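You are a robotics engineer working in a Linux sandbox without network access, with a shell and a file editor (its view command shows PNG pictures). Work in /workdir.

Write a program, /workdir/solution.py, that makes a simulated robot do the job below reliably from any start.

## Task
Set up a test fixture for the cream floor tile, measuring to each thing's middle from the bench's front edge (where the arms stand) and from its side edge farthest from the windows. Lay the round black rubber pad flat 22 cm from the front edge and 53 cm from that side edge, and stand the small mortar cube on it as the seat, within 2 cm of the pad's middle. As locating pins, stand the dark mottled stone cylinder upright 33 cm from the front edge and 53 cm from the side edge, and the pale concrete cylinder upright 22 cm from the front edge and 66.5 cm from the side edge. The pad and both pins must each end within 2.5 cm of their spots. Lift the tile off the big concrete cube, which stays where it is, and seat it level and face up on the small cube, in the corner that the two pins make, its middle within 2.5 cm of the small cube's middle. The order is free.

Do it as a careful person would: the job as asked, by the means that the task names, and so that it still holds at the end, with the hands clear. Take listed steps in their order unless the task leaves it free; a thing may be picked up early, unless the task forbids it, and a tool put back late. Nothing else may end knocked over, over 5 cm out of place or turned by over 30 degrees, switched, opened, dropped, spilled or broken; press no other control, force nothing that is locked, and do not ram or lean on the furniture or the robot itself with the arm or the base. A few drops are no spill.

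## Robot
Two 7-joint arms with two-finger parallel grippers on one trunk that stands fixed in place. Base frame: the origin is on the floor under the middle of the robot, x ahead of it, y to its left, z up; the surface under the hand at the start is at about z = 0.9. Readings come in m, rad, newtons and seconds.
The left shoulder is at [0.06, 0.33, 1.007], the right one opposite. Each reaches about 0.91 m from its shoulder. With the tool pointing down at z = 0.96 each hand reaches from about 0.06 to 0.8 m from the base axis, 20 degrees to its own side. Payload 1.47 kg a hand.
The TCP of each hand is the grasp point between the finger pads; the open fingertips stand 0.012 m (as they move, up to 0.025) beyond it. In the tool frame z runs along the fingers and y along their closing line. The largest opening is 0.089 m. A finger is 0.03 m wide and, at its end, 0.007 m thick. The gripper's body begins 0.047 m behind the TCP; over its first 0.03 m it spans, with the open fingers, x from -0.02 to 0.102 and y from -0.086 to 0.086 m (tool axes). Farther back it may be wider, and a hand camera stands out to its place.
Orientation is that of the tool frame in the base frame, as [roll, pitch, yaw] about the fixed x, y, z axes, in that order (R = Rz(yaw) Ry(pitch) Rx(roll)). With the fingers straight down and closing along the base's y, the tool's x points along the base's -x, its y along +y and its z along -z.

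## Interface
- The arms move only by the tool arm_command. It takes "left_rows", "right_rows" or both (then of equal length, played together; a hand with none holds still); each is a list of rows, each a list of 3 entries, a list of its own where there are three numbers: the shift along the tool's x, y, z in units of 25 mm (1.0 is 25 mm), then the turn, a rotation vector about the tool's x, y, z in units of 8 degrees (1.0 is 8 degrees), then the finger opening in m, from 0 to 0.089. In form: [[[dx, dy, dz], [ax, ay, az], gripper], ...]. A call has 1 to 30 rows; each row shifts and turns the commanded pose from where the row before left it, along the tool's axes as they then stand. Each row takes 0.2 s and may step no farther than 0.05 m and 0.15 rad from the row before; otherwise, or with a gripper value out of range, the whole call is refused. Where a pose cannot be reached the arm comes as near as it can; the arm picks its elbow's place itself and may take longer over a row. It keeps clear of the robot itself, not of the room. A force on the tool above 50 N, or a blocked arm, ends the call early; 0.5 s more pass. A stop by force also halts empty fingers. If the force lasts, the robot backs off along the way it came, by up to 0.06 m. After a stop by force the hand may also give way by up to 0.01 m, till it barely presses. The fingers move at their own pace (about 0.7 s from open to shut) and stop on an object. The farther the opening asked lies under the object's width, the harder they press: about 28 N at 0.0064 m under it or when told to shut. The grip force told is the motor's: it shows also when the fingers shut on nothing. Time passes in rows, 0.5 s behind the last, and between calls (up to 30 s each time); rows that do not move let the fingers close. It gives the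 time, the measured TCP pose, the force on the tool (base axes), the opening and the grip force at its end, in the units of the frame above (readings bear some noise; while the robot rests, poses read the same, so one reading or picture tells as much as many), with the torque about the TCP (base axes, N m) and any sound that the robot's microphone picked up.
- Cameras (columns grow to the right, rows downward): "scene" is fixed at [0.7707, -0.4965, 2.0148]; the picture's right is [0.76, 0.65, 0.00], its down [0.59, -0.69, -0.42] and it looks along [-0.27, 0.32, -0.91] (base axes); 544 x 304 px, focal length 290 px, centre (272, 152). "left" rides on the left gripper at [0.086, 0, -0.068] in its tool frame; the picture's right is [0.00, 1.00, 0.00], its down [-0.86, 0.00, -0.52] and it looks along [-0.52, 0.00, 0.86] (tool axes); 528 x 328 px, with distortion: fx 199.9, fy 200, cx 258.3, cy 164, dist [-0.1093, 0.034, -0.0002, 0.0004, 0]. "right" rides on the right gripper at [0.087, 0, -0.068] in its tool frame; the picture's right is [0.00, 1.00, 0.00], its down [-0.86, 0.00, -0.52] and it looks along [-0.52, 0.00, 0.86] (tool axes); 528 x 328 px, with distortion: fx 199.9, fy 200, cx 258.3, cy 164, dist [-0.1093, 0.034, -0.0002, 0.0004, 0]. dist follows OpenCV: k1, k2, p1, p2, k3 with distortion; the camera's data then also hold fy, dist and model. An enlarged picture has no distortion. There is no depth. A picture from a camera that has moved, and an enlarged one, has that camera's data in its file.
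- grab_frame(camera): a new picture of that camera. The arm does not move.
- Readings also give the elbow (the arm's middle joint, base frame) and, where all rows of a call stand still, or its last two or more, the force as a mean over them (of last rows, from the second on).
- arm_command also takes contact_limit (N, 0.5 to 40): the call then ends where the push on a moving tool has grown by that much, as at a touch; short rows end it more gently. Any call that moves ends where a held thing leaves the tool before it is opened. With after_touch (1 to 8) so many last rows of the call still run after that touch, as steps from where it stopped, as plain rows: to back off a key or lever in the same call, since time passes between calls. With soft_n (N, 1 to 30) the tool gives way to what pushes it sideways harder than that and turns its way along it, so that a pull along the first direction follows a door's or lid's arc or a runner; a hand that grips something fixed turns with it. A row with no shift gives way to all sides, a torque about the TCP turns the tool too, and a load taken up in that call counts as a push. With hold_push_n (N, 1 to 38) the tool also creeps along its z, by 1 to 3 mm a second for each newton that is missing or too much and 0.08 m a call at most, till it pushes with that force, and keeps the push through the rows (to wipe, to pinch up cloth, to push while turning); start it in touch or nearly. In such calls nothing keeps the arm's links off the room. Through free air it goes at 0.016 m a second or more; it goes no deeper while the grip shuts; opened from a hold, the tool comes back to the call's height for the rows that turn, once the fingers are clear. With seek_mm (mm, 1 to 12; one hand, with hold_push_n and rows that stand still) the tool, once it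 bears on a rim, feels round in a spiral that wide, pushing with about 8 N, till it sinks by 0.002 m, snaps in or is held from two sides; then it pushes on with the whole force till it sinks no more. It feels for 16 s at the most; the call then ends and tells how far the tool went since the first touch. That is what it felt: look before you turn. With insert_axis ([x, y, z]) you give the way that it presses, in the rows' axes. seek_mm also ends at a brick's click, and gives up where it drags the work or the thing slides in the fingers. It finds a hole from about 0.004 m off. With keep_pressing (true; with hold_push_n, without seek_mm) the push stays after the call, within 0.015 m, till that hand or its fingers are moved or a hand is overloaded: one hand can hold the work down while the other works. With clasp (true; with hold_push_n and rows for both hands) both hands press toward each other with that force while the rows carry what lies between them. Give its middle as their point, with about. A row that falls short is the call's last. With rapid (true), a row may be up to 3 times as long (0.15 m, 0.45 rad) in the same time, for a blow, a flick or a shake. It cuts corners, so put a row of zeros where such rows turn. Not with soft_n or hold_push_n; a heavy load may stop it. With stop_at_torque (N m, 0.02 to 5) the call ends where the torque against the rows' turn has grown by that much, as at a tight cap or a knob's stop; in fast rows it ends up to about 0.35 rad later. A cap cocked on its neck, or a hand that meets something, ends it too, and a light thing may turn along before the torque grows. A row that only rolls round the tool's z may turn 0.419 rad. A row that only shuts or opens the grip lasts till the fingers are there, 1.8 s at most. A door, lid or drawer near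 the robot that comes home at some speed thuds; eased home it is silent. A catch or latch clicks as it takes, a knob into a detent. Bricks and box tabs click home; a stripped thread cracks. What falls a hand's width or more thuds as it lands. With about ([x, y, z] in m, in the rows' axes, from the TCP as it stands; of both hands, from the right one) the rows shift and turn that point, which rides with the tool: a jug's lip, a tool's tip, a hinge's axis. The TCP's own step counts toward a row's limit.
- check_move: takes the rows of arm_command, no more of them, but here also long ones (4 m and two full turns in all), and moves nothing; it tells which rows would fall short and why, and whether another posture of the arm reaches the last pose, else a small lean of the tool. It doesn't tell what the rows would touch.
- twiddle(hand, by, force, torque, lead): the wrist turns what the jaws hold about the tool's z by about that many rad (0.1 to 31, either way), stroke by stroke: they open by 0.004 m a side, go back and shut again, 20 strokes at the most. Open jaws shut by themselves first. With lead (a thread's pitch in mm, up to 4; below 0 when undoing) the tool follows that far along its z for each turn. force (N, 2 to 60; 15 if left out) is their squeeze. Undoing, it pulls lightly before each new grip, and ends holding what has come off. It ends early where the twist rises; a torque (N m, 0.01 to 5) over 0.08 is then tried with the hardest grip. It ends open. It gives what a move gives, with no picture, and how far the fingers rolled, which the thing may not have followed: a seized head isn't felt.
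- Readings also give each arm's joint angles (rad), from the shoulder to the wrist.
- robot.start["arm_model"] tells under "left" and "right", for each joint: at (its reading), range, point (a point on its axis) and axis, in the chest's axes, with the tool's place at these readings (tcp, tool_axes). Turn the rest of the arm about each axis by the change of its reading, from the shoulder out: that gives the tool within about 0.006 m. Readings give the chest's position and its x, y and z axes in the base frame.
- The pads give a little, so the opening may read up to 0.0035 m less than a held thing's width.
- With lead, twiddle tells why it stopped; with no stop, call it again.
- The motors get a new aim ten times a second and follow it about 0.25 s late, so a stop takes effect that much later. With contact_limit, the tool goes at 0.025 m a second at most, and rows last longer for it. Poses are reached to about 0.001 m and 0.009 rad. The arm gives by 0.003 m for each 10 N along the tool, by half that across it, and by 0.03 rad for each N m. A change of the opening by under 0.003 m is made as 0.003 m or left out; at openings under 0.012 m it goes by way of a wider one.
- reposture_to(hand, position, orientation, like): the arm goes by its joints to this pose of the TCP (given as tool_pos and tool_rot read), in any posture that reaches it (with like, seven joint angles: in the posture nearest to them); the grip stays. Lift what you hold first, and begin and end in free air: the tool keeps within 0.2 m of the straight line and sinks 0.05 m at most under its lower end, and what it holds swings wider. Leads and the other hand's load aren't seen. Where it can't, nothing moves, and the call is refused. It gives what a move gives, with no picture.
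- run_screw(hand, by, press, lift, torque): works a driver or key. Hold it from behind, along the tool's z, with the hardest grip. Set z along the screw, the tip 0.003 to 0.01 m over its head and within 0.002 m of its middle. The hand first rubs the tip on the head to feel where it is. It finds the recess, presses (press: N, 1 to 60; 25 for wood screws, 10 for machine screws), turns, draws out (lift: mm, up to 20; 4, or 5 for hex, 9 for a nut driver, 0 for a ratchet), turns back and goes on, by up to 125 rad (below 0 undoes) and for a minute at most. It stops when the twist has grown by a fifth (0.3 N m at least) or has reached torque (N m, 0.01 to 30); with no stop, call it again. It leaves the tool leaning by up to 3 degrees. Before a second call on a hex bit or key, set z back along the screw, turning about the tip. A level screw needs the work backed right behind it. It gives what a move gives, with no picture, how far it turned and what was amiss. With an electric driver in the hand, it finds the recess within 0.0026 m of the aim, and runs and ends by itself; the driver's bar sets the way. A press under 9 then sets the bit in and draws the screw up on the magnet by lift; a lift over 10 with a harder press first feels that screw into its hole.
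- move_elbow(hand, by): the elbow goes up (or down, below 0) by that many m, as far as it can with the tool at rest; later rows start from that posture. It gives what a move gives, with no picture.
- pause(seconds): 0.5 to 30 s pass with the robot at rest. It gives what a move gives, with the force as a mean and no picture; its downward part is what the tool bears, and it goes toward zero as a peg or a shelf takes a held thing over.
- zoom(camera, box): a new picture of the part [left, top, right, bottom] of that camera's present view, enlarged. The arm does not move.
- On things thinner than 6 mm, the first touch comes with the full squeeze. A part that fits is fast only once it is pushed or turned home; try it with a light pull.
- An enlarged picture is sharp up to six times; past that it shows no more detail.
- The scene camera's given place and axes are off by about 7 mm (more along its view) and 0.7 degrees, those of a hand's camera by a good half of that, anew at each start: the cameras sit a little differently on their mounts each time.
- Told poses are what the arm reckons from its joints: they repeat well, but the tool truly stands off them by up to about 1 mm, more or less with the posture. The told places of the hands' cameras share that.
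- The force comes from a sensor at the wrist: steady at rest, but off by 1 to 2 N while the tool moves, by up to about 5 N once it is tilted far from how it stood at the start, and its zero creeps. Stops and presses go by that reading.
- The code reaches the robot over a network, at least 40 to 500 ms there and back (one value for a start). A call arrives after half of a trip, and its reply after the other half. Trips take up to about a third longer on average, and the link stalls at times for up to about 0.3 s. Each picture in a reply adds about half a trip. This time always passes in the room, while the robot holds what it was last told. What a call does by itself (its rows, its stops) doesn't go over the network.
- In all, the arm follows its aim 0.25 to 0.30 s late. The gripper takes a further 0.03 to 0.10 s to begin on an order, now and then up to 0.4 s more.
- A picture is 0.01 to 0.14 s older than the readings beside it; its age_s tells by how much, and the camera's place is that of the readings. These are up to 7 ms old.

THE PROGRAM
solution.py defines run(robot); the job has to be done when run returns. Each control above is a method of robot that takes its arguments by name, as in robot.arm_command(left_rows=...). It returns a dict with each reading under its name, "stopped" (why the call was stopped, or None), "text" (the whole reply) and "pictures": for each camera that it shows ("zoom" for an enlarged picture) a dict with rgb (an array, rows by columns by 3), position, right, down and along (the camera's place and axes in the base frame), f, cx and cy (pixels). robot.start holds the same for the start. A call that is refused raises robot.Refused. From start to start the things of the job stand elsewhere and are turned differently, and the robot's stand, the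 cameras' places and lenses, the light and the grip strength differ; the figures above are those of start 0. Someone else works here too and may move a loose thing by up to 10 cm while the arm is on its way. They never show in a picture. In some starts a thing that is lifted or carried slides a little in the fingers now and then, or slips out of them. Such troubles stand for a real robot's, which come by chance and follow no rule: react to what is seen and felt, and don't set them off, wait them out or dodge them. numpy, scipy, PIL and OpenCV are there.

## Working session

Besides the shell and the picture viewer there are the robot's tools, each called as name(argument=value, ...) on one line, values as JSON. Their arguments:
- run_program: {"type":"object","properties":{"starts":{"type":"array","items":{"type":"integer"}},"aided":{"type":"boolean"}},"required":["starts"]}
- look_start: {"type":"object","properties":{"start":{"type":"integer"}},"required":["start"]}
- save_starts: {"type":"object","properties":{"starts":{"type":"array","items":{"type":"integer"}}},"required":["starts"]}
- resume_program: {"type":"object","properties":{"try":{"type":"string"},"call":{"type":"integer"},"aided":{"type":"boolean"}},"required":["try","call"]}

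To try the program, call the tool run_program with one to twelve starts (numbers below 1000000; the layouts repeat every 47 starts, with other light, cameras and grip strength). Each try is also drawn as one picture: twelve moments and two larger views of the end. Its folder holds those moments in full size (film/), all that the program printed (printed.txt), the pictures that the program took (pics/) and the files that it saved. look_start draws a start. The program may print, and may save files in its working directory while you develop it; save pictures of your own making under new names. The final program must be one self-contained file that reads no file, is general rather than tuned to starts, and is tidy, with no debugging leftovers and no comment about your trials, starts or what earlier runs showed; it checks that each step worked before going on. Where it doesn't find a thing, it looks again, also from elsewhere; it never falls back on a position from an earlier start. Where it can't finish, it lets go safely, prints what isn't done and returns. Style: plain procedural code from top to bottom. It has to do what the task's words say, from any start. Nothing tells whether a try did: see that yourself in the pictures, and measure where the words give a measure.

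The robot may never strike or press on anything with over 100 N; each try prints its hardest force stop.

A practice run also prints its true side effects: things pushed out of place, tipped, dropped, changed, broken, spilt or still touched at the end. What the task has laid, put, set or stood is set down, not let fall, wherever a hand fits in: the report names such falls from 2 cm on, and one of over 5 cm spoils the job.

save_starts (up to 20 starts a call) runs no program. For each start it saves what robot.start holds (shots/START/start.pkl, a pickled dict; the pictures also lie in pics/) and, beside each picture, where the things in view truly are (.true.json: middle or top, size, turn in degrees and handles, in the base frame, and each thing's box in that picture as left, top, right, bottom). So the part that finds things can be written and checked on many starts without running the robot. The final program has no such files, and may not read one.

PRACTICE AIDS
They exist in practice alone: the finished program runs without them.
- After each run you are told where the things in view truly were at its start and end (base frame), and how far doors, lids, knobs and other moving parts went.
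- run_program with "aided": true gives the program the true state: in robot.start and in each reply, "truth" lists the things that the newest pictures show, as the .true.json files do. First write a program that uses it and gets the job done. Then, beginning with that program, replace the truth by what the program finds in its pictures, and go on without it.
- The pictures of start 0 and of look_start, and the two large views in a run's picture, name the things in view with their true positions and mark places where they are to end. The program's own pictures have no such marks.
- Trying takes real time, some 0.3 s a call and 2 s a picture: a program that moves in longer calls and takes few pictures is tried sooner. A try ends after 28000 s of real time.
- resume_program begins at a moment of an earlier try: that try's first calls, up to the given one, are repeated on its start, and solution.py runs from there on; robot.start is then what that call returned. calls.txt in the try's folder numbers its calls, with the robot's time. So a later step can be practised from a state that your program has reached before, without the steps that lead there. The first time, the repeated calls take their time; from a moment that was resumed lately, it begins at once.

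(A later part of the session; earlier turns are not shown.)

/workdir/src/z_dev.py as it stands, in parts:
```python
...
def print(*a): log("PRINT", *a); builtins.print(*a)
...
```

run_program(starts=[706,709,712,715,718,720,723,726,729,732,735,738], aided=false)

```text
start 706: the program ran to its end; ended at 425 s after 245 calls; force stops 0; side effects: none; picture: runs/032_start706/film.png
truly, at the start (base frame, m): capping pad middle [0.48, 0.268, 0.906], turned 159.0 degrees; far bench top top [1.235, -0.385, 0.9], turned -90.0 degrees; mortar cube middle [0.667, 0.211, 0.925], turned 1.0 degrees; rock core middle [0.554, 0.135, 0.95], turned -166.0 degrees; drilled concrete core middle [0.876, -0.023, 0.95], turned 159.0 degrees; floor tile middle [0.572, -0.39, 1.007], turned -90.0 degrees; far bench front first drawer middle [0.56, 0.165, 0.769], slid to 0.0 (shut 0.0, open 0.38); concrete cube middle [0.572, -0.39, 0.95], turned -90.0 degrees
truly, at the end (base frame, m): capping pad middle [0.591, -0.047, 0.906], turned 156.0 degrees; far bench top top [1.235, -0.385, 0.9], turned -90.0 degrees; mortar cube middle [0.592, -0.045, 0.938], turned -30.0 degrees; rock core middle [0.703, -0.046, 0.95], turned -164.0 degrees; drilled concrete core middle [0.593, -0.182, 0.95], turned -156.0 degrees; floor tile middle [0.596, -0.05, 0.97], turned -89.0 degrees
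truly, parts that move: far bench front first drawer slides from 0 (shut) to 380 (open) mm: 0 at the start, 0 to 0 on the way, 0 at the end; far bench front second drawer slides from 0 (shut) to 380 (open) mm: 0 at the start, 0 to 0 on the way, 0 at the end
The stone pin has slipped.
The cube has slipped.
The fixture is set up.

start 709: the program ran to its end; ended at 410 s after 221 calls; force stops 0; side effects: none; picture: runs/032_start709/film.png
truly, at the start (base frame, m): capping pad middle [0.395, 0.301, 0.906], turned 11.0 degrees; mortar cube middle [0.606, 0.237, 0.925], turned 109.0 degrees; rock core middle [0.345, 0.03, 0.95], turned 18.0 degrees; drilled concrete core middle [0.896, -0.308, 0.95], turned -145.0 degrees; floor tile middle [0.518, -0.34, 1.007], turned -90.0 degrees; concrete cube middle [0.518, -0.34, 0.95], turned -90.0 degrees; far bench front second drawer middle [0.51, -0.335, 0.769], slid to 0.0 (shut 0.0, open 0.38)
truly, at the end (base frame, m): capping pad middle [0.541, -0.001, 0.906], turned 15.0 degrees; mortar cube middle [0.54, 0.001, 0.938], turned 45.0 degrees; rock core middle [0.651, -0.001, 0.95], turned 33.0 degrees; drilled concrete core middle [0.54, -0.135, 0.95], turned -55.0 degrees; floor tile middle [0.542, -0.003, 0.97], turned -90.0 degrees
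truly, parts that move: far bench front second drawer slides from 0 (shut) to 380 (open) mm: 0 at the start, 0 to 0 on the way, 0 at the end; far bench front first drawer slides from 0 (shut) to 380 (open) mm: 0 at the start, 0 to 0 on the way, 0 at the end
The fixture is set up.

start 712: the program ran to its end; ended at 399 s after 226 calls; force stops 0; side effects: none; picture: runs/032_start712/film.png
truly, at the start (base frame, m): capping pad middle [0.487, 0.35, 0.906], turned -90.0 degrees; far bench top top [1.235, -0.285, 0.9], turned -90.0 degrees; mortar cube middle [0.603, 0.295, 0.925], turned 118.0 degrees; rock core middle [0.496, 0.1, 0.95], turned 9.0 degrees; drilled concrete core middle [0.846, -0.123, 0.95], turned 60.0 degrees; floor tile middle [0.567, -0.29, 1.007], turned -90.0 degrees; concrete cube middle [0.567, -0.29, 0.95], turned -90.0 degrees
truly, at the end (base frame, m): capping pad middle [0.59, 0.053, 0.906], turned -87.0 degrees; mortar cube middle [0.589, 0.053, 0.938], turned 45.0 degrees; rock core middle [0.701, 0.053, 0.95], turned 8.0 degrees; drilled concrete core middle [0.591, -0.08, 0.95], turned 135.0 degrees; floor tile middle [0.594, 0.051, 0.97], turned -90.0 degrees
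truly, parts that move: far bench front first drawer slides from 0 (shut) to 380 (open) mm: 0 at the start, 0 to 0 on the way, 0 at the end; far bench front second drawer slides from 0 (shut) to 380 (open) mm: 0 at the start, 0 to 0 on the way, 0 at the end
The cube has slipped.
The fixture is set up.

start 715: the program ran to its end; ended at 419 s after 203 calls; force stops 0; side effects: none; picture: runs/032_start715/film.png
truly, at the start (base frame, m): capping pad middle [0.439, 0.3, 0.906], turned -90.0 degrees; far bench top top [1.185, -0.335, 0.9], turned -90.0 degrees; mortar cube middle [0.581, 0.254, 0.925], turned -33.0 degrees; rock core middle [0.434, -0.026, 0.95], turned -138.0 degrees; drilled concrete core middle [0.832, -0.312, 0.95], turned -41.0 degrees; floor tile middle [0.519, -0.34, 1.007], turned -90.0 degrees; concrete cube middle [0.519, -0.34, 0.95], turned -90.0 degrees; far bench front first drawer middle [0.51, 0.215, 0.769], slid to 0.0 (shut 0.0, open 0.38)
truly, at the end (base frame, m): capping pad middle [0.544, 0.001, 0.906], turned -91.0 degrees; far bench top top [1.185, -0.335, 0.9], turned -90.0 degrees; mortar cube middle [0.542, 0.002, 0.938], turned -45.0 degrees; rock core middle [0.652, 0.002, 0.95], turned -123.0 degrees; drilled concrete core middle [0.544, -0.131, 0.95], turned 50.0 degrees; floor tile middle [0.544, -0.001, 0.97], turned -90.0 degrees
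truly, parts that move: far bench front first drawer slides from 0 (shut) to 380 (open) mm: 0 at the start, 0 to 0 on the way, 0 at the end; far bench front second drawer slides from 0 (shut) to 380 (open) mm: 0 at the start, 0 to 0 on the way, 0 at the end
The fixture is set up.

start 718: the program ran to its end; ended at 377 s after 219 calls; force stops 0; side effects: none; picture: runs/032_start718/film.png
truly, at the start (base frame, m): capping pad middle [0.487, 0.309, 0.906], turned -112.0 degrees; far bench top top [1.285, -0.335, 0.9], turned -90.0 degrees; mortar cube middle [0.647, 0.265, 0.925], turned -159.0 degrees; rock core middle [0.608, 0.148, 0.95], turned 128.0 degrees; drilled concrete core middle [0.936, -0.242, 0.95], turned 176.0 degrees; floor tile middle [0.61, -0.34, 1.007], turned -90.0 degrees; concrete cube middle [0.61, -0.34, 0.95], turned -90.0 degrees
truly, at the end (base frame, m): capping pad middle [0.64, 0.001, 0.906], turned -109.0 degrees; mortar cube middle [0.641, 0.002, 0.938], turned 150.0 degrees; rock core middle [0.751, 0.0, 0.95], turned 113.0 degrees; drilled concrete core middle [0.64, -0.133, 0.95], turned -120.0 degrees; floor tile middle [0.641, 0.0, 0.97], turned -91.0 degrees
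truly, parts that move: far bench front first drawer slides from 0 (shut) to 380 (open) mm: 0 at the start, 0 to 0 on the way, 0 at the end; far bench front second drawer slides from 0 (shut) to 380 (open) mm: 0 at the start, 0 to 0 on the way, 0 at the end
The concrete pin has slipped.
The fixture is set up.

start 720: the program ran to its end; ended at 329 s after 184 calls; force stops 0; side effects: none; picture: runs/032_start720/film.png
truly, at the start (base frame, m): capping pad middle [0.437, 0.35, 0.906], turned -90.0 degrees; far bench top top [1.235, -0.285, 0.9], turned -90.0 degrees; mortar cube middle [0.609, 0.309, 0.925], turned 47.0 degrees; rock core middle [0.563, 0.19, 0.95], turned 42.0 degrees; drilled concrete core middle [0.778, -0.039, 0.95], turned 179.0 degrees; floor tile middle [0.517, -0.29, 1.007], turned -90.0 degrees; concrete cube middle [0.517, -0.29, 0.95], turned -90.0 degrees
truly, at the end (base frame, m): capping pad middle [0.593, 0.051, 0.906], turned -85.0 degrees; mortar cube middle [0.591, 0.054, 0.938], turned 45.0 degrees; rock core middle [0.701, 0.052, 0.95], turned 43.0 degrees; drilled concrete core middle [0.593, -0.086, 0.95], turned -150.0 degrees; floor tile middle [0.592, 0.046, 0.97], turned -90.0 degrees
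truly, parts that move: far bench front first drawer slides from 0 (shut) to 380 (open) mm: 0 at the start, 0 to 0 on the way, 0 at the end; far bench front second drawer slides from 0 (shut) to 380 (open) mm: 0 at the start, 0 to 0 on the way, 0 at the end
The fixture is set up.

start 723: the program ran to its end; ended at 463 s after 257 calls; force stops 0; side effects: none; picture: runs/032_start723/film.png
truly, at the start (base frame, m): capping pad middle [0.523, 0.255, 0.906], turned -126.0 degrees; far bench top top [1.285, -0.385, 0.9], turned -90.0 degrees; mortar cube middle [0.656, 0.194, 0.925], turned 46.0 degrees; rock core middle [0.469, -0.061, 0.95], turned -97.0 degrees; drilled concrete core middle [0.84, 0.004, 0.95], turned 78.0 degrees; floor tile middle [0.623, -0.39, 1.007], turned -90.0 degrees; concrete cube middle [0.623, -0.39, 0.95], turned -90.0 degrees
truly, at the end (base frame, m): capping pad middle [0.642, -0.049, 0.906], turned -128.0 degrees; mortar cube middle [0.641, -0.047, 0.938], turned 60.0 degrees; rock core middle [0.755, -0.047, 0.95], turned -101.0 degrees; drilled concrete core middle [0.643, -0.182, 0.95], turned 153.0 degrees; floor tile middle [0.647, -0.052, 0.97], turned -90.0 degrees
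truly, parts that move: far bench front first drawer slides from 0 (shut) to 380 (open) mm: 0 at the start, 0 to 0 on the way, 0 at the end; far bench front second drawer slides from 0 (shut) to 380 (open) mm: 0 at the start, 0 to 0 on the way, 0 at the end
The fixture is set up.

start 726: the program ran to its end; ended at 377 s after 204 calls; force stops 0; side effects: none; picture: runs/032_start726/film.png
truly, at the start (base frame, m): capping pad middle [0.511, 0.297, 0.906], turned 49.0 degrees; far bench top top [1.285, -0.335, 0.9], turned -90.0 degrees; mortar cube middle [0.656, 0.238, 0.925], turned -2.0 degrees; rock core middle [0.493, -0.04, 0.95], turned -113.0 degrees; drilled concrete core middle [0.855, -0.022, 0.95], turned 168.0 degrees; floor tile middle [0.564, -0.34, 1.007], turned -90.0 degrees; concrete cube middle [0.564, -0.34, 0.95], turned -90.0 degrees
truly, at the end (base frame, m): capping pad middle [0.644, 0.003, 0.906], turned 47.0 degrees; far bench top top [1.285, -0.335, 0.9], turned -90.0 degrees; mortar cube middle [0.644, 0.003, 0.938], turned -30.0 degrees; rock core middle [0.754, 0.004, 0.95], turned -113.0 degrees; drilled concrete core middle [0.645, -0.129, 0.95], turned -116.0 degrees; floor tile middle [0.645, 0.0, 0.97], turned -90.0 degrees
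truly, parts that move: far bench front first drawer slides from 0 (shut) to 380 (open) mm: 0 at the start, 0 to 0 on the way, 0 at the end; far bench front second drawer slides from 0 (shut) to 380 (open) mm: 0 at the start, 0 to 0 on the way, 0 at the end
The fixture is set up.

start 729: the program ran to its end; ended at 360 s after 230 calls; force stops 0; side effects: none; picture: runs/032_start729/film.png
truly, at the start (base frame, m): capping pad middle [0.514, 0.295, 0.906], turned -175.0 degrees; mortar cube middle [0.647, 0.23, 0.925], turned -18.0 degrees; rock core middle [0.506, 0.118, 0.95], turned 92.0 degrees; drilled concrete core middle [0.845, -0.333, 0.95], turned 155.0 degrees; floor tile middle [0.573, -0.34, 1.007], turned -90.0 degrees; concrete cube middle [0.573, -0.34, 0.95], turned -90.0 degrees
truly, at the end (base frame, m): capping pad middle [0.64, -0.001, 0.906], turned -173.0 degrees; far bench top top [1.285, -0.335, 0.9], turned -90.0 degrees; mortar cube middle [0.639, 0.0, 0.938], turned -30.0 degrees; rock core middle [0.751, -0.001, 0.95], turned 92.0 degrees; drilled concrete core middle [0.64, -0.136, 0.95], turned -102.0 degrees; floor tile middle [0.643, -0.001, 0.97], turned -90.0 degrees
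truly, parts that move: far bench front first drawer slides from 0 (shut) to 380 (open) mm: 0 at the start, 0 to 0 on the way, 0 at the end; far bench front second drawer slides from 0 (shut) to 380 (open) mm: 0 at the start, 0 to 0 on the way, 0 at the end
The concrete pin has slipped.
The fixture is set up.

start 732: the program ran to its end; ended at 417 s after 213 calls; force stops 0; side effects: none; picture: runs/032_start732/film.png
truly, at the start (base frame, m): capping pad middle [0.47, 0.33, 0.906], turned -90.0 degrees; far bench top top [1.235, -0.285, 0.9], turned -90.0 degrees; mortar cube middle [0.608, 0.287, 0.925], turned 1.0 degrees; rock core middle [0.538, 0.169, 0.95], turned -118.0 degrees; drilled concrete core middle [0.789, -0.305, 0.95], turned 153.0 degrees; floor tile middle [0.55, -0.31, 1.007], turned -90.0 degrees; concrete cube middle [0.55, -0.31, 0.95], turned -90.0 degrees; far bench front second drawer middle [0.56, -0.285, 0.769], slid to 0.0 (shut 0.0, open 0.38)
truly, at the end (base frame, m): capping pad middle [0.593, 0.052, 0.906], turned -90.0 degrees; far bench top top [1.235, -0.285, 0.9], turned -90.0 degrees; mortar cube middle [0.593, 0.051, 0.938], turned -45.0 degrees; rock core middle [0.702, 0.053, 0.95], turned -116.0 degrees; drilled concrete core middle [0.595, -0.087, 0.95], turned -115.0 degrees; floor tile middle [0.594, 0.049, 0.97], turned -90.0 degrees
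truly, parts that move: far bench front second drawer slides from 0 (shut) to 380 (open) mm: 0 at the start, 0 to 0 on the way, 0 at the end; far bench front first drawer slides from 0 (shut) to 380 (open) mm: 0 at the start, 0 to 0 on the way, 0 at the end
The concrete pin has slipped.
The fixture is set up.

start 735: the program ran to its end; ended at 373 s after 228 calls; force stops 0; side effects: none; picture: runs/032_start735/film.png
truly, at the start (base frame, m): capping pad middle [0.441, 0.368, 0.906], turned -27.0 degrees; far bench top top [1.235, -0.285, 0.9], turned -90.0 degrees; mortar cube middle [0.584, 0.32, 0.925], turned 93.0 degrees; rock core middle [0.507, 0.205, 0.95], turned 0.0 degrees; drilled concrete core middle [0.84, -0.286, 0.95], turned 155.0 degrees; floor tile middle [0.531, -0.29, 1.007], turned -90.0 degrees; concrete cube middle [0.531, -0.29, 0.95], turned -90.0 degrees
truly, at the end (base frame, m): capping pad middle [0.596, 0.052, 0.906], turned -26.0 degrees; mortar cube middle [0.596, 0.053, 0.938], turned 45.0 degrees; rock core middle [0.705, 0.052, 0.95], turned 0.0 degrees; drilled concrete core middle [0.596, -0.085, 0.95], turned -114.0 degrees; floor tile middle [0.592, 0.047, 0.97], turned -90.0 degrees
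truly, parts that move: far bench front first drawer slides from 0 (shut) to 380 (open) mm: 0 at the start, 0 to 0 on the way, 0 at the end; far bench front second drawer slides from 0 (shut) to 380 (open) mm: 0 at the start, 0 to 0 on the way, 0 at the end
The fixture is set up.

start 738: the program ran to its end; ended at 371 s after 200 calls; force stops 0; side effects: none; picture: runs/032_start738/film.png
truly, at the start (base frame, m): capping pad middle [0.441, 0.3, 0.906], turned -90.0 degrees; far bench top top [1.235, -0.335, 0.9], turned -90.0 degrees; mortar cube middle [0.584, 0.261, 0.925], turned 24.0 degrees; rock core middle [0.501, 0.174, 0.95], turned 82.0 degrees; drilled concrete core middle [0.91, -0.203, 0.95], turned -64.0 degrees; floor tile middle [0.521, -0.34, 1.007], turned -90.0 degrees; concrete cube middle [0.521, -0.34, 0.95], turned -90.0 degrees
truly, at the end (base frame, m): capping pad middle [0.589, 0.0, 0.906], turned -87.0 degrees; mortar cube middle [0.589, -0.001, 0.938], turned -45.0 degrees; rock core middle [0.701, -0.001, 0.95], turned 79.0 degrees; drilled concrete core middle [0.592, -0.134, 0.95], turned -4.0 degrees; floor tile middle [0.593, -0.004, 0.97], turned -90.0 degrees
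truly, parts that move: far bench front first drawer slides from 0 (shut) to 380 (open) mm: 0 at the start, 0 to 0 on the way, 0 at the end; far bench front second drawer slides from 0 (shut) to 380 (open) mm: 0 at the start, 0 to 0 on the way, 0 at the end
The fixture is set up.
```

```bash
cd /workdir; cat > dev/ends.py <<'E'
import numpy as np,sys
# start, bench top x y, pad, cube, stone, concrete, tile (x y each), tile z
for l in sys.stdin:
    v=l.split()
    if not v: continue
    a=np.array(v[1:],float); c=a[:2]+[-.865,.865]; pad,cube,st,co,ti=a[2:12].reshape(5,2)
    e=lambda p,q:round(1000*np.linalg.norm(p-q))
    print(v[0],'pad',e(pad,c+[.22,-.53]),'stone',e(st,c+[.33,-.53]),'conc',e(co,c+[.22,-.665]),'cube/pad',e(cube,pad),'tile/cube',e(ti,cube),'gaps',round(1000*(st[0]-ti[0]-.102)),round(1000*(ti[1]-co[1]-.127)))
E
python3 dev/ends.py <<'E'
706 1.235 -0.385 .591 -.047 .592 -.045 .703 -.046 .593 -.182 .596 -.05
709 1.185 -0.335 .541 -.001 .54 .001 .651 -.001 .54 -.135 .542 -.003
712 1.235 -0.285 .59 .053 .589 .053 .701 .053 .591 -.08 .594 .051
715 1.185 -0.335 .544 .001 .542 .002 .652 .002 .544 -.131 .544 -.001
718 1.285 -0.335 .64 .001 .641 .002 .751 0 .64 -.133 .641 0
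720 1.235 -0.285 .593 .051 .591 .054 .701 .052 .593 -.086 .592 .046
723 1.285 -0.385 .642 -.049 .641 -.047 .755 -.047 .643 -.182 .647 -.052
726 1.285 -0.335 .644 .003 .644 .003 .754 .004 .645 -.129 .645 0
729 1.285 -0.335 .64 -.001 .639 0 .751 -.001 .64 -.136 .643 -.001
732 1.235 -0.285 .593 .052 .593 .051 .702 .053 .595 -.087 .594 .049
735 1.235 -0.285 .596 .052 .596 .053 .705 .052 .596 -.085 .592 .047
738 1.235 -0.335 .589 0 .589 -.001 .701 -.001 .592 -.134 .593 -.004
E
```

```text
706 pad 3 stone 5 conc 4 cube/pad 2 tile/cube 6 gaps 5 5
709 pad 1 stone 1 conc 0 cube/pad 2 tile/cube 4 gaps 7 5
712 pad 3 stone 3 conc 5 cube/pad 1 tile/cube 5 gaps 5 4
715 pad 4 stone 3 conc 6 cube/pad 2 tile/cube 4 gaps 6 3
718 pad 1 stone 1 conc 2 cube/pad 1 tile/cube 2 gaps 8 6
720 pad 3 stone 2 conc 3 cube/pad 4 tile/cube 8 gaps 7 5
723 pad 2 stone 6 conc 4 cube/pad 2 tile/cube 8 gaps 6 3
726 pad 5 stone 6 conc 8 cube/pad 0 tile/cube 3 gaps 7 2
729 pad 1 stone 1 conc 1 cube/pad 1 tile/cube 4 gaps 6 8
732 pad 4 stone 4 conc 5 cube/pad 1 tile/cube 2 gaps 6 9
735 pad 6 stone 5 conc 6 cube/pad 1 tile/cube 7 gaps 11 5
738 pad 1 stone 1 conc 2 cube/pad 1 tile/cube 5 gaps 6 3
```

View /workdir/runs/032_start735/film.png

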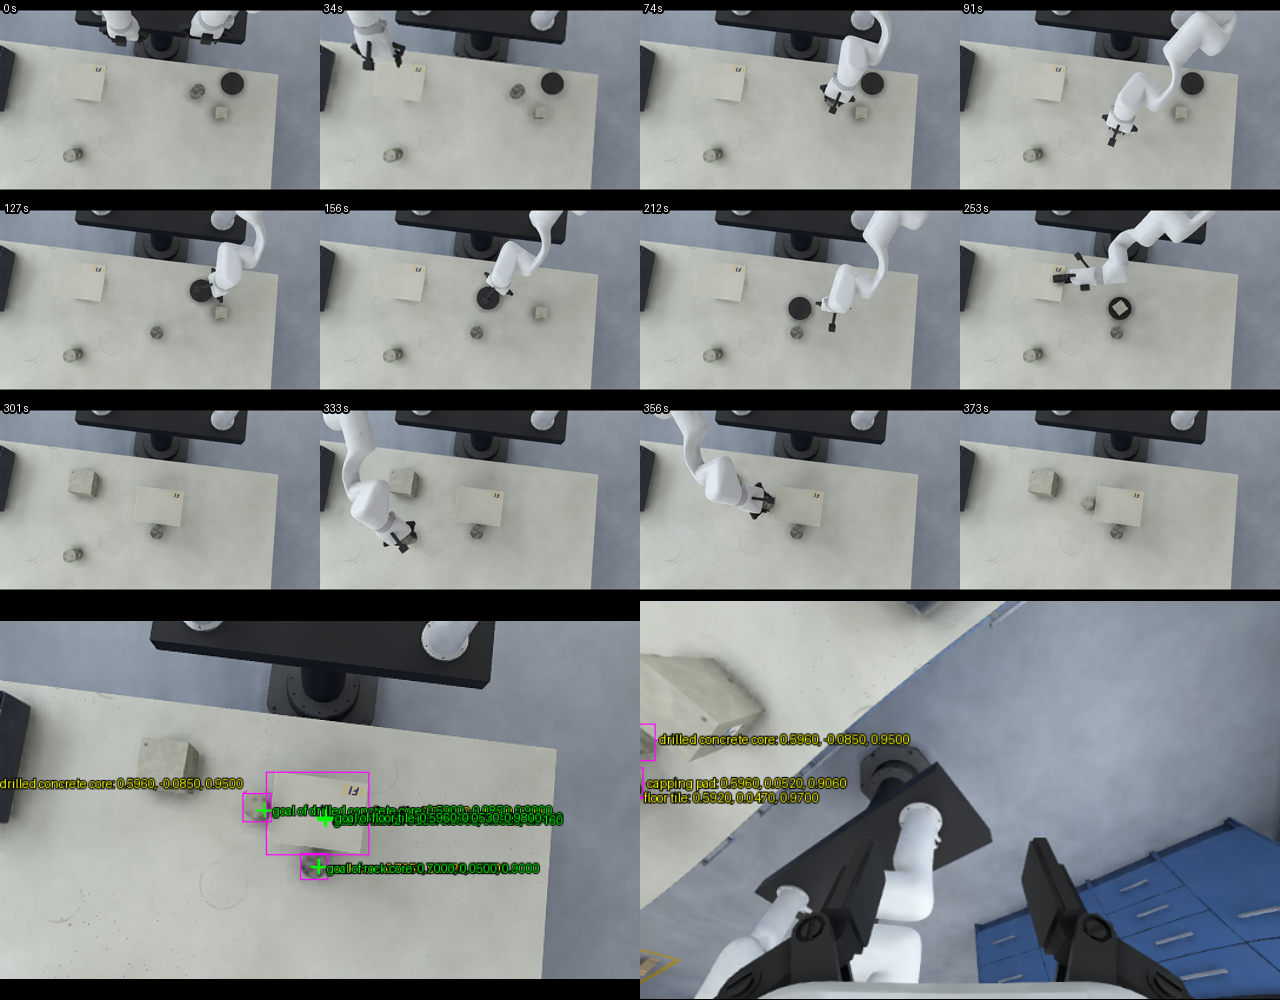

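run_program(starts=[34,35,36,37,38,39,40,41,42,43,44,45], aided=false)

```text
start 34: the program ran to its end; ended at 282 s after 181 calls; force stops 0; side effects: none; picture: runs/033_start34/film.png
truly, at the start (base frame, m): capping pad middle [0.455, 0.334, 0.906], turned -147.0 degrees; far bench top top [1.235, -0.285, 0.9], turned -90.0 degrees; mortar cube middle [0.649, 0.285, 0.925], turned 32.0 degrees; rock core middle [0.622, 0.181, 0.95], turned 156.0 degrees; drilled concrete core middle [0.781, -0.319, 0.95], turned -94.0 degrees; floor tile middle [0.55, -0.31, 1.007], turned -90.0 degrees; concrete cube middle [0.55, -0.31, 0.95], turned -90.0 degrees
truly, at the end (base frame, m): capping pad middle [0.591, 0.052, 0.906], turned -143.0 degrees; mortar cube middle [0.589, 0.057, 0.938], turned 45.0 degrees; rock core middle [0.701, 0.052, 0.95], turned 141.0 degrees; drilled concrete core middle [0.593, -0.085, 0.95], turned -5.0 degrees; floor tile middle [0.592, 0.049, 0.97], turned -90.0 degrees
truly, parts that move: far bench front first drawer slides from 0 (shut) to 380 (open) mm: 0 at the start, 0 to 0 on the way, 0 at the end; far bench front second drawer slides from 0 (shut) to 380 (open) mm: 0 at the start, 0 to 0 on the way, 0 at the end
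The fixture is set up.

start 35: the program ran to its end; ended at 381 s after 220 calls; force stops 0; side effects: none; picture: runs/033_start35/film.png
truly, at the start (base frame, m): capping pad middle [0.483, 0.286, 0.906], turned 91.0 degrees; far bench top top [1.235, -0.335, 0.9], turned -90.0 degrees; mortar cube middle [0.591, 0.267, 0.925], turned -151.0 degrees; rock core middle [0.609, 0.125, 0.95], turned 86.0 degrees; drilled concrete core middle [0.679, -0.159, 0.95], turned -42.0 degrees; floor tile middle [0.571, -0.34, 1.007], turned -90.0 degrees; concrete cube middle [0.571, -0.34, 0.95], turned -90.0 degrees; far bench front first drawer middle [0.56, 0.215, 0.769], slid to 0.0 (shut 0.0, open 0.38)
truly, at the end (base frame, m): capping pad middle [0.592, 0.002, 0.906], turned 94.0 degrees; far bench top top [1.235, -0.335, 0.9], turned -90.0 degrees; mortar cube middle [0.591, 0.004, 0.938], turned -135.0 degrees; rock core middle [0.702, 0.002, 0.95], turned 84.0 degrees; drilled concrete core middle [0.592, -0.135, 0.95], turned -27.0 degrees; floor tile middle [0.593, -0.001, 0.97], turned -90.0 degrees
truly, parts that move: far bench front first drawer slides from 0 (shut) to 380 (open) mm: 0 at the start, 0 to 0 on the way, 0 at the end; far bench front second drawer slides from 0 (shut) to 380 (open) mm: 0 at the start, 0 to 0 on the way, 0 at the end
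The fixture is set up.

start 36: the program ran to its end; ended at 313 s after 197 calls; force stops 0; side effects: none; picture: runs/033_start36/film.png
truly, at the start (base frame, m): capping pad middle [0.436, 0.35, 0.906], turned -90.0 degrees; far bench top top [1.235, -0.285, 0.9], turned -90.0 degrees; mortar cube middle [0.609, 0.303, 0.925], turned 112.0 degrees; rock core middle [0.511, 0.171, 0.95], turned 77.0 degrees; drilled concrete core middle [0.795, -0.261, 0.95], turned 58.0 degrees; floor tile middle [0.516, -0.29, 1.007], turned -90.0 degrees; concrete cube middle [0.516, -0.29, 0.95], turned -90.0 degrees
truly, at the end (base frame, m): capping pad middle [0.594, 0.048, 0.906], turned -85.0 degrees; far bench top top [1.235, -0.285, 0.9], turned -90.0 degrees; mortar cube middle [0.595, 0.049, 0.938], turned 45.0 degrees; rock core middle [0.7, 0.049, 0.95], turned 77.0 degrees; drilled concrete core middle [0.593, -0.09, 0.95], turned 147.0 degrees; floor tile middle [0.592, 0.045, 0.97], turned -90.0 degrees
truly, parts that move: far bench front first drawer slides from 0 (shut) to 380 (open) mm: 0 at the start, 0 to 0 on the way, 0 at the end; far bench front second drawer slides from 0 (shut) to 380 (open) mm: 0 at the start, 0 to 0 on the way, 0 at the end
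The fixture is set up.

start 37: the program ran to its end; ended at 352 s after 189 calls; force stops 0; side effects: none; picture: runs/033_start37/film.png
truly, at the start (base frame, m): capping pad middle [0.59, 0.294, 0.906], turned -55.0 degrees; far bench top top [1.335, -0.335, 0.9], turned -90.0 degrees; mortar cube middle [0.722, 0.261, 0.925], turned -156.0 degrees; rock core middle [0.637, 0.161, 0.95], turned -177.0 degrees; drilled concrete core middle [0.773, -0.221, 0.95], turned 148.0 degrees; floor tile middle [0.624, -0.34, 1.007], turned -90.0 degrees; concrete cube middle [0.624, -0.34, 0.95], turned -90.0 degrees
truly, at the end (base frame, m): capping pad middle [0.691, 0.003, 0.906], turned -49.0 degrees; far bench top top [1.335, -0.335, 0.9], turned -90.0 degrees; mortar cube middle [0.688, 0.005, 0.938], turned 150.0 degrees; rock core middle [0.797, 0.006, 0.95], turned 172.0 degrees; drilled concrete core middle [0.691, -0.129, 0.95], turned -137.0 degrees; floor tile middle [0.69, 0.001, 0.97], turned -90.0 degrees
truly, parts that move: far bench front first drawer slides from 0 (shut) to 380 (open) mm: 0 at the start, 0 to 0 on the way, 0 at the end; far bench front second drawer slides from 0 (shut) to 380 (open) mm: 0 at the start, 0 to 0 on the way, 0 at the end
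The fixture is set up.

start 38: the program ran to its end; ended at 337 s after 199 calls; force stops 0; side effects: none; picture: runs/033_start38/film.png
truly, at the start (base frame, m): capping pad middle [0.314, 0.117, 0.906], turned 71.0 degrees; far bench top top [1.085, -0.535, 0.9], turned -90.0 degrees; mortar cube middle [0.46, 0.064, 0.925], turned -92.0 degrees; rock core middle [0.478, -0.034, 0.95], turned -85.0 degrees; drilled concrete core middle [0.751, -0.171, 0.95], turned 62.0 degrees; floor tile middle [0.369, -0.54, 1.007], turned -90.0 degrees; far bench front first drawer middle [0.41, 0.015, 0.769], slid to 0.0 (shut 0.0, open 0.38); concrete cube middle [0.369, -0.54, 0.95], turned -90.0 degrees
truly, at the end (base frame, m): capping pad middle [0.445, -0.203, 0.906], turned 69.0 degrees; far bench top top [1.085, -0.535, 0.9], turned -90.0 degrees; mortar cube middle [0.448, -0.203, 0.938], turned -135.0 degrees; rock core middle [0.554, -0.202, 0.95], turned -102.0 degrees; drilled concrete core middle [0.445, -0.338, 0.95], turned -41.0 degrees; floor tile middle [0.444, -0.204, 0.97], turned -90.0 degrees; concrete cube middle [0.369, -0.54, 0.95], turned -90.0 degrees
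truly, parts that move: far bench front first drawer slides from 0 (shut) to 380 (open) mm: 0 at the start, 0 to 0 on the way, 0 at the end; far bench front second drawer slides from 0 (shut) to 380 (open) mm: 0 at the start, 0 to 0 on the way, 0 at the end
The fixture is set up.

start 39: the program ran to its end; ended at 464 s after 230 calls; force stops 0; side effects: none; picture: runs/033_start39/film.png
truly, at the start (base frame, m): capping pad middle [0.404, 0.2, 0.906], turned -90.0 degrees; far bench top top [1.185, -0.435, 0.9], turned -90.0 degrees; mortar cube middle [0.579, 0.137, 0.925], turned 43.0 degrees; rock core middle [0.583, 0.031, 0.95], turned 155.0 degrees; drilled concrete core middle [0.921, -0.062, 0.95], turned -69.0 degrees; floor tile middle [0.484, -0.44, 1.007], turned -90.0 degrees; concrete cube middle [0.484, -0.44, 0.95], turned -90.0 degrees; far bench front first drawer middle [0.51, 0.115, 0.769], slid to 0.0 (shut 0.0, open 0.38)
truly, at the end (base frame, m): capping pad middle [0.542, -0.098, 0.906], turned -87.0 degrees; far bench top top [1.185, -0.435, 0.9], turned -90.0 degrees; mortar cube middle [0.541, -0.097, 0.938], turned 45.0 degrees; rock core middle [0.653, -0.098, 0.95], turned 156.0 degrees; drilled concrete core middle [0.544, -0.236, 0.95], turned 7.0 degrees; floor tile middle [0.546, -0.101, 0.97], turned -90.0 degrees; concrete cube middle [0.484, -0.44, 0.95], turned -90.0 degrees
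truly, parts that move: far bench front first drawer slides from 0 (shut) to 380 (open) mm: 0 at the start, 0 to 0 on the way, 0 at the end; far bench front second drawer slides from 0 (shut) to 380 (open) mm: 0 at the start, 0 to 0 on the way, 0 at the end
The fixture is set up.

start 40: the program ran to its end; ended at 412 s after 267 calls; force stops 0; side effects: none; picture: runs/033_start40/film.png
truly, at the start (base frame, m): capping pad middle [0.415, 0.318, 0.906], turned 7.0 degrees; far bench top top [1.185, -0.335, 0.9], turned -90.0 degrees; mortar cube middle [0.553, 0.255, 0.925], turned -169.0 degrees; rock core middle [0.4, 0.132, 0.95], turned 134.0 degrees; drilled concrete core middle [0.906, 0.014, 0.95], turned -111.0 degrees; floor tile middle [0.517, -0.34, 1.007], turned -90.0 degrees; concrete cube middle [0.517, -0.34, 0.95], turned -90.0 degrees; far bench front first drawer middle [0.51, 0.215, 0.769], slid to 0.0 (shut 0.0, open 0.38)
truly, at the end (base frame, m): capping pad middle [0.543, -0.003, 0.906], turned 0.0 degrees; rock core middle [0.654, -0.003, 0.95], turned 134.0 degrees; drilled concrete core middle [0.543, -0.138, 0.95], turned -173.0 degrees; floor tile middle [0.545, -0.003, 0.97], turned -89.0 degrees
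truly, parts that move: far bench front first drawer slides from 0 (shut) to 380 (open) mm: 0 at the start, 0 to 0 on the way, 0 at the end; far bench front second drawer slides from 0 (shut) to 380 (open) mm: 0 at the start, 0 to 0 on the way, 0 at the end
The fixture is set up.

start 41: the program ran to its end; ended at 326 s after 210 calls; force stops 0; side effects: none; picture: runs/033_start41/film.png
truly, at the start (base frame, m): capping pad middle [0.377, 0.16, 0.906], turned -63.0 degrees; far bench top top [1.135, -0.485, 0.9], turned -90.0 degrees; mortar cube middle [0.57, 0.118, 0.925], turned 11.0 degrees; rock core middle [0.34, -0.165, 0.95], turned 148.0 degrees; drilled concrete core middle [0.881, -0.164, 0.95], turned -85.0 degrees; floor tile middle [0.472, -0.49, 1.007], turned -90.0 degrees; far bench front first drawer middle [0.46, 0.065, 0.769], slid to 0.0 (shut 0.0, open 0.38); concrete cube middle [0.472, -0.49, 0.95], turned -90.0 degrees
truly, at the end (base frame, m): capping pad middle [0.489, -0.15, 0.906], turned -60.0 degrees; far bench top top [1.135, -0.485, 0.9], turned -90.0 degrees; mortar cube middle [0.491, -0.149, 0.938], turned 30.0 degrees; rock core middle [0.598, -0.151, 0.95], turned 132.0 degrees; drilled concrete core middle [0.49, -0.284, 0.95], turned -39.0 degrees; floor tile middle [0.489, -0.153, 0.97], turned -90.0 degrees; concrete cube middle [0.472, -0.49, 0.95], turned -90.0 degrees
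truly, parts that move: far bench front first drawer slides from 0 (shut) to 380 (open) mm: 0 at the start, 0 to 0 on the way, 0 at the end; far bench front second drawer slides from 0 (shut) to 380 (open) mm: 0 at the start, 0 to 0 on the way, 0 at the end
The fixture is set up.

start 42: the program ran to its end; ended at 314 s after 191 calls; force stops 0; side effects: none; picture: runs/033_start42/film.png
truly, at the start (base frame, m): capping pad middle [0.52, 0.285, 0.906], turned -90.0 degrees; far bench top top [1.285, -0.335, 0.9], turned -90.0 degrees; mortar cube middle [0.636, 0.265, 0.925], turned -147.0 degrees; rock core middle [0.71, 0.169, 0.95], turned -151.0 degrees; drilled concrete core middle [0.804, -0.181, 0.95], turned -95.0 degrees; floor tile middle [0.6, -0.355, 1.007], turned -90.0 degrees
truly, at the end (base frame, m): capping pad middle [0.637, 0.003, 0.906], turned -85.0 degrees; mortar cube middle [0.641, 0.001, 0.938], turned 150.0 degrees; rock core middle [0.75, 0.004, 0.95], turned -165.0 degrees; drilled concrete core middle [0.637, -0.131, 0.95], turned -20.0 degrees; floor tile middle [0.642, 0.001, 0.97], turned -90.0 degrees
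truly, parts that move: far bench front first drawer slides from 0 (shut) to 380 (open) mm: 0 at the start, 0 to 0 on the way, 0 at the end; far bench front second drawer slides from 0 (shut) to 380 (open) mm: 0 at the start, 0 to 0 on the way, 0 at the end
The fixture is set up.

start 43: the program ran to its end; ended at 347 s after 202 calls; force stops 0; side effects: none; picture: runs/033_start43/film.png
truly, at the start (base frame, m): capping pad middle [0.467, 0.309, 0.906], turned -42.0 degrees; far bench top top [1.235, -0.335, 0.9], turned -90.0 degrees; mortar cube middle [0.589, 0.261, 0.925], turned -162.0 degrees; rock core middle [0.515, 0.126, 0.95], turned -100.0 degrees; drilled concrete core middle [0.644, -0.274, 0.95], turned 72.0 degrees; floor tile middle [0.523, -0.34, 1.007], turned -90.0 degrees; far bench front first drawer middle [0.56, 0.215, 0.769], slid to 0.0 (shut 0.0, open 0.38); concrete cube middle [0.523, -0.34, 0.95], turned -90.0 degrees
truly, at the end (base frame, m): capping pad middle [0.591, 0.003, 0.906], turned -35.0 degrees; mortar cube middle [0.593, 0.001, 0.938], turned 135.0 degrees; rock core middle [0.7, 0.003, 0.95], turned -99.0 degrees; drilled concrete core middle [0.592, -0.135, 0.95], turned 147.0 degrees; floor tile middle [0.593, -0.001, 0.97], turned -89.0 degrees
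truly, parts that move: far bench front first drawer slides from 0 (shut) to 380 (open) mm: 0 at the start, 0 to 0 on the way, 0 at the end; far bench front second drawer slides from 0 (shut) to 380 (open) mm: 0 at the start, 0 to 0 on the way, 0 at the end
The fixture is set up.

start 44: the program ran to its end; ended at 468 s after 240 calls; force stops 0; side effects: none; picture: runs/033_start44/film.png
truly, at the start (base frame, m): capping pad middle [0.462, 0.314, 0.906], turned 101.0 degrees; far bench top top [1.235, -0.335, 0.9], turned -90.0 degrees; mortar cube middle [0.643, 0.268, 0.925], turned 8.0 degrees; rock core middle [0.668, 0.154, 0.95], turned 79.0 degrees; drilled concrete core middle [0.886, -0.233, 0.95], turned -13.0 degrees; floor tile middle [0.55, -0.357, 1.007], turned -90.0 degrees; concrete cube middle [0.55, -0.357, 0.95], turned -90.0 degrees
truly, at the end (base frame, m): capping pad middle [0.592, 0.002, 0.906], turned 109.0 degrees; mortar cube middle [0.592, 0.004, 0.938], turned -45.0 degrees; rock core middle [0.703, 0.001, 0.95], turned 65.0 degrees; drilled concrete core middle [0.593, -0.132, 0.95], turned 62.0 degrees; floor tile middle [0.594, 0.0, 0.97], turned -90.0 degrees
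truly, parts that move: far bench front first drawer slides from 0 (shut) to 380 (open) mm: 0 at the start, 0 to 0 on the way, 0 at the end; far bench front second drawer slides from 0 (shut) to 380 (open) mm: 0 at the start, 0 to 0 on the way, 0 at the end
The cube has slipped.
The cube has slipped.
The fixture is set up.

start 45: the program ran to its end; ended at 466 s after 270 calls; force stops 0; side effects: none; picture: runs/033_start45/film.png
truly, at the start (base frame, m): capping pad middle [0.54, 0.3, 0.906], turned -90.0 degrees; far bench top top [1.335, -0.335, 0.9], turned -90.0 degrees; mortar cube middle [0.702, 0.237, 0.925], turned -7.0 degrees; rock core middle [0.496, 0.112, 0.95], turned 98.0 degrees; drilled concrete core middle [0.781, 0.101, 0.95], turned -81.0 degrees; floor tile middle [0.62, -0.34, 1.007], turned -90.0 degrees; concrete cube middle [0.62, -0.34, 0.95], turned -90.0 degrees
truly, at the end (base frame, m): rock core middle [0.799, -0.001, 0.95], turned 83.0 degrees; drilled concrete core middle [0.694, -0.133, 0.95], turned -157.0 degrees; floor tile middle [0.691, -0.002, 0.97], turned -90.0 degrees
truly, parts that move: far bench front first drawer slides from 0 (shut) to 380 (open) mm: 0 at the start, 0 to 0 on the way, 0 at the end; far bench front second drawer slides from 0 (shut) to 380 (open) mm: 0 at the start, 0 to 0 on the way, 0 at the end
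The fixture is set up.
```

```bash
cd /workdir; python3 dev/ends.py <<'E'
34 1.235 -0.285 .591 .052 .589 .057 .701 .052 .593 -.085 .592 .049
35 1.235 -0.335 .592 .002 .591 .004 .702 .002 .592 -.135 .593 -.001
36 1.235 -0.285 .594 .048 .595 .049 .7 .049 .593 -.09 .592 .045
37 1.335 -0.335 .691 .003 .688 .005 .797 .006 .691 -.129 .69 .001
38 1.085 -0.535 .445 -.203 .448 -.203 .554 -.202 .445 -.338 .444 -.204
39 1.185 -0.435 .542 -.098 .541 -.097 .653 -.098 .544 -.236 .546 -.101
41 1.135 -0.485 .489 -.15 .491 -.149 .598 -.151 .49 -.284 .489 -.153
42 1.285 -0.335 .637 .003 .641 .001 .75 .004 .637 -.131 .642 .001
43 1.235 -0.335 .591 .003 .593 .001 .7 .003 .592 -.135 .593 -.001
44 1.235 -0.335 .592 .002 .592 .004 .703 .001 .593 -.132 .594 0
E
ls runs/033_start40/film runs/033_start45/film; ls runs/033_start45/pics | tail -40 | tr '\n' ' '
```

```text
34 pad 2 stone 2 conc 3 cube/pad 5 tile/cube 9 gaps 7 7
35 pad 3 stone 3 conc 2 cube/pad 2 tile/cube 5 gaps 7 7
36 pad 4 stone 1 conc 6 cube/pad 1 tile/cube 5 gaps 6 8
37 pad 3 stone 7 conc 6 cube/pad 4 tile/cube 4 gaps 5 3
38 pad 6 stone 4 conc 6 cube/pad 3 tile/cube 4 gaps 8 7
39 pad 3 stone 4 conc 4 cube/pad 1 tile/cube 6 gaps 5 8
41 pad 1 stone 2 conc 1 cube/pad 2 tile/cube 4 gaps 7 4
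42 pad 4 stone 4 conc 5 cube/pad 4 tile/cube 1 gaps 6 5
43 pad 3 stone 3 conc 2 cube/pad 3 tile/cube 2 gaps 5 7
44 pad 3 stone 3 conc 4 cube/pad 2 tile/cube 4 gaps 7 5
runs/033_start40/film:
00_0s.png
01_37s.png
02_72s.png
03_116s.png
04_154s.png
05_212s.png
06_271s.png
07_306s.png
08_346s.png
09_370s.png
10_392s.png
11_412s.png

runs/033_start45/film:
00_0s.png
01_45s.png
02_87s.png
03_119s.png
04_186s.png
05_249s.png
06_317s.png
07_364s.png
08_400s.png
09_425s.png
10_452s.png
11_466s.png
256_left.json 256_left.png 257_scene.json 257_scene.png 260_left.json 260_left.png 261_scene.json 261_scene.png 264_left.json 264_left.png 265_scene.json 265_scene.png 268_left.json 268_left.png 269_scene.json 269_scene.png 272_left.json 272_left.png 273_scene.json 273_scene.png 276_left.json 276_left.png 277_scene.json 277_scene.png 280_left.json 280_left.png 281_scene.json 281_scene.png 284_left.json 284_left.png 285_scene.json 285_scene.png 288_left.json 288_left.png 289_scene.json 289_scene.png 293_left.json 293_left.png 296_scene.json 296_scene.png 
```

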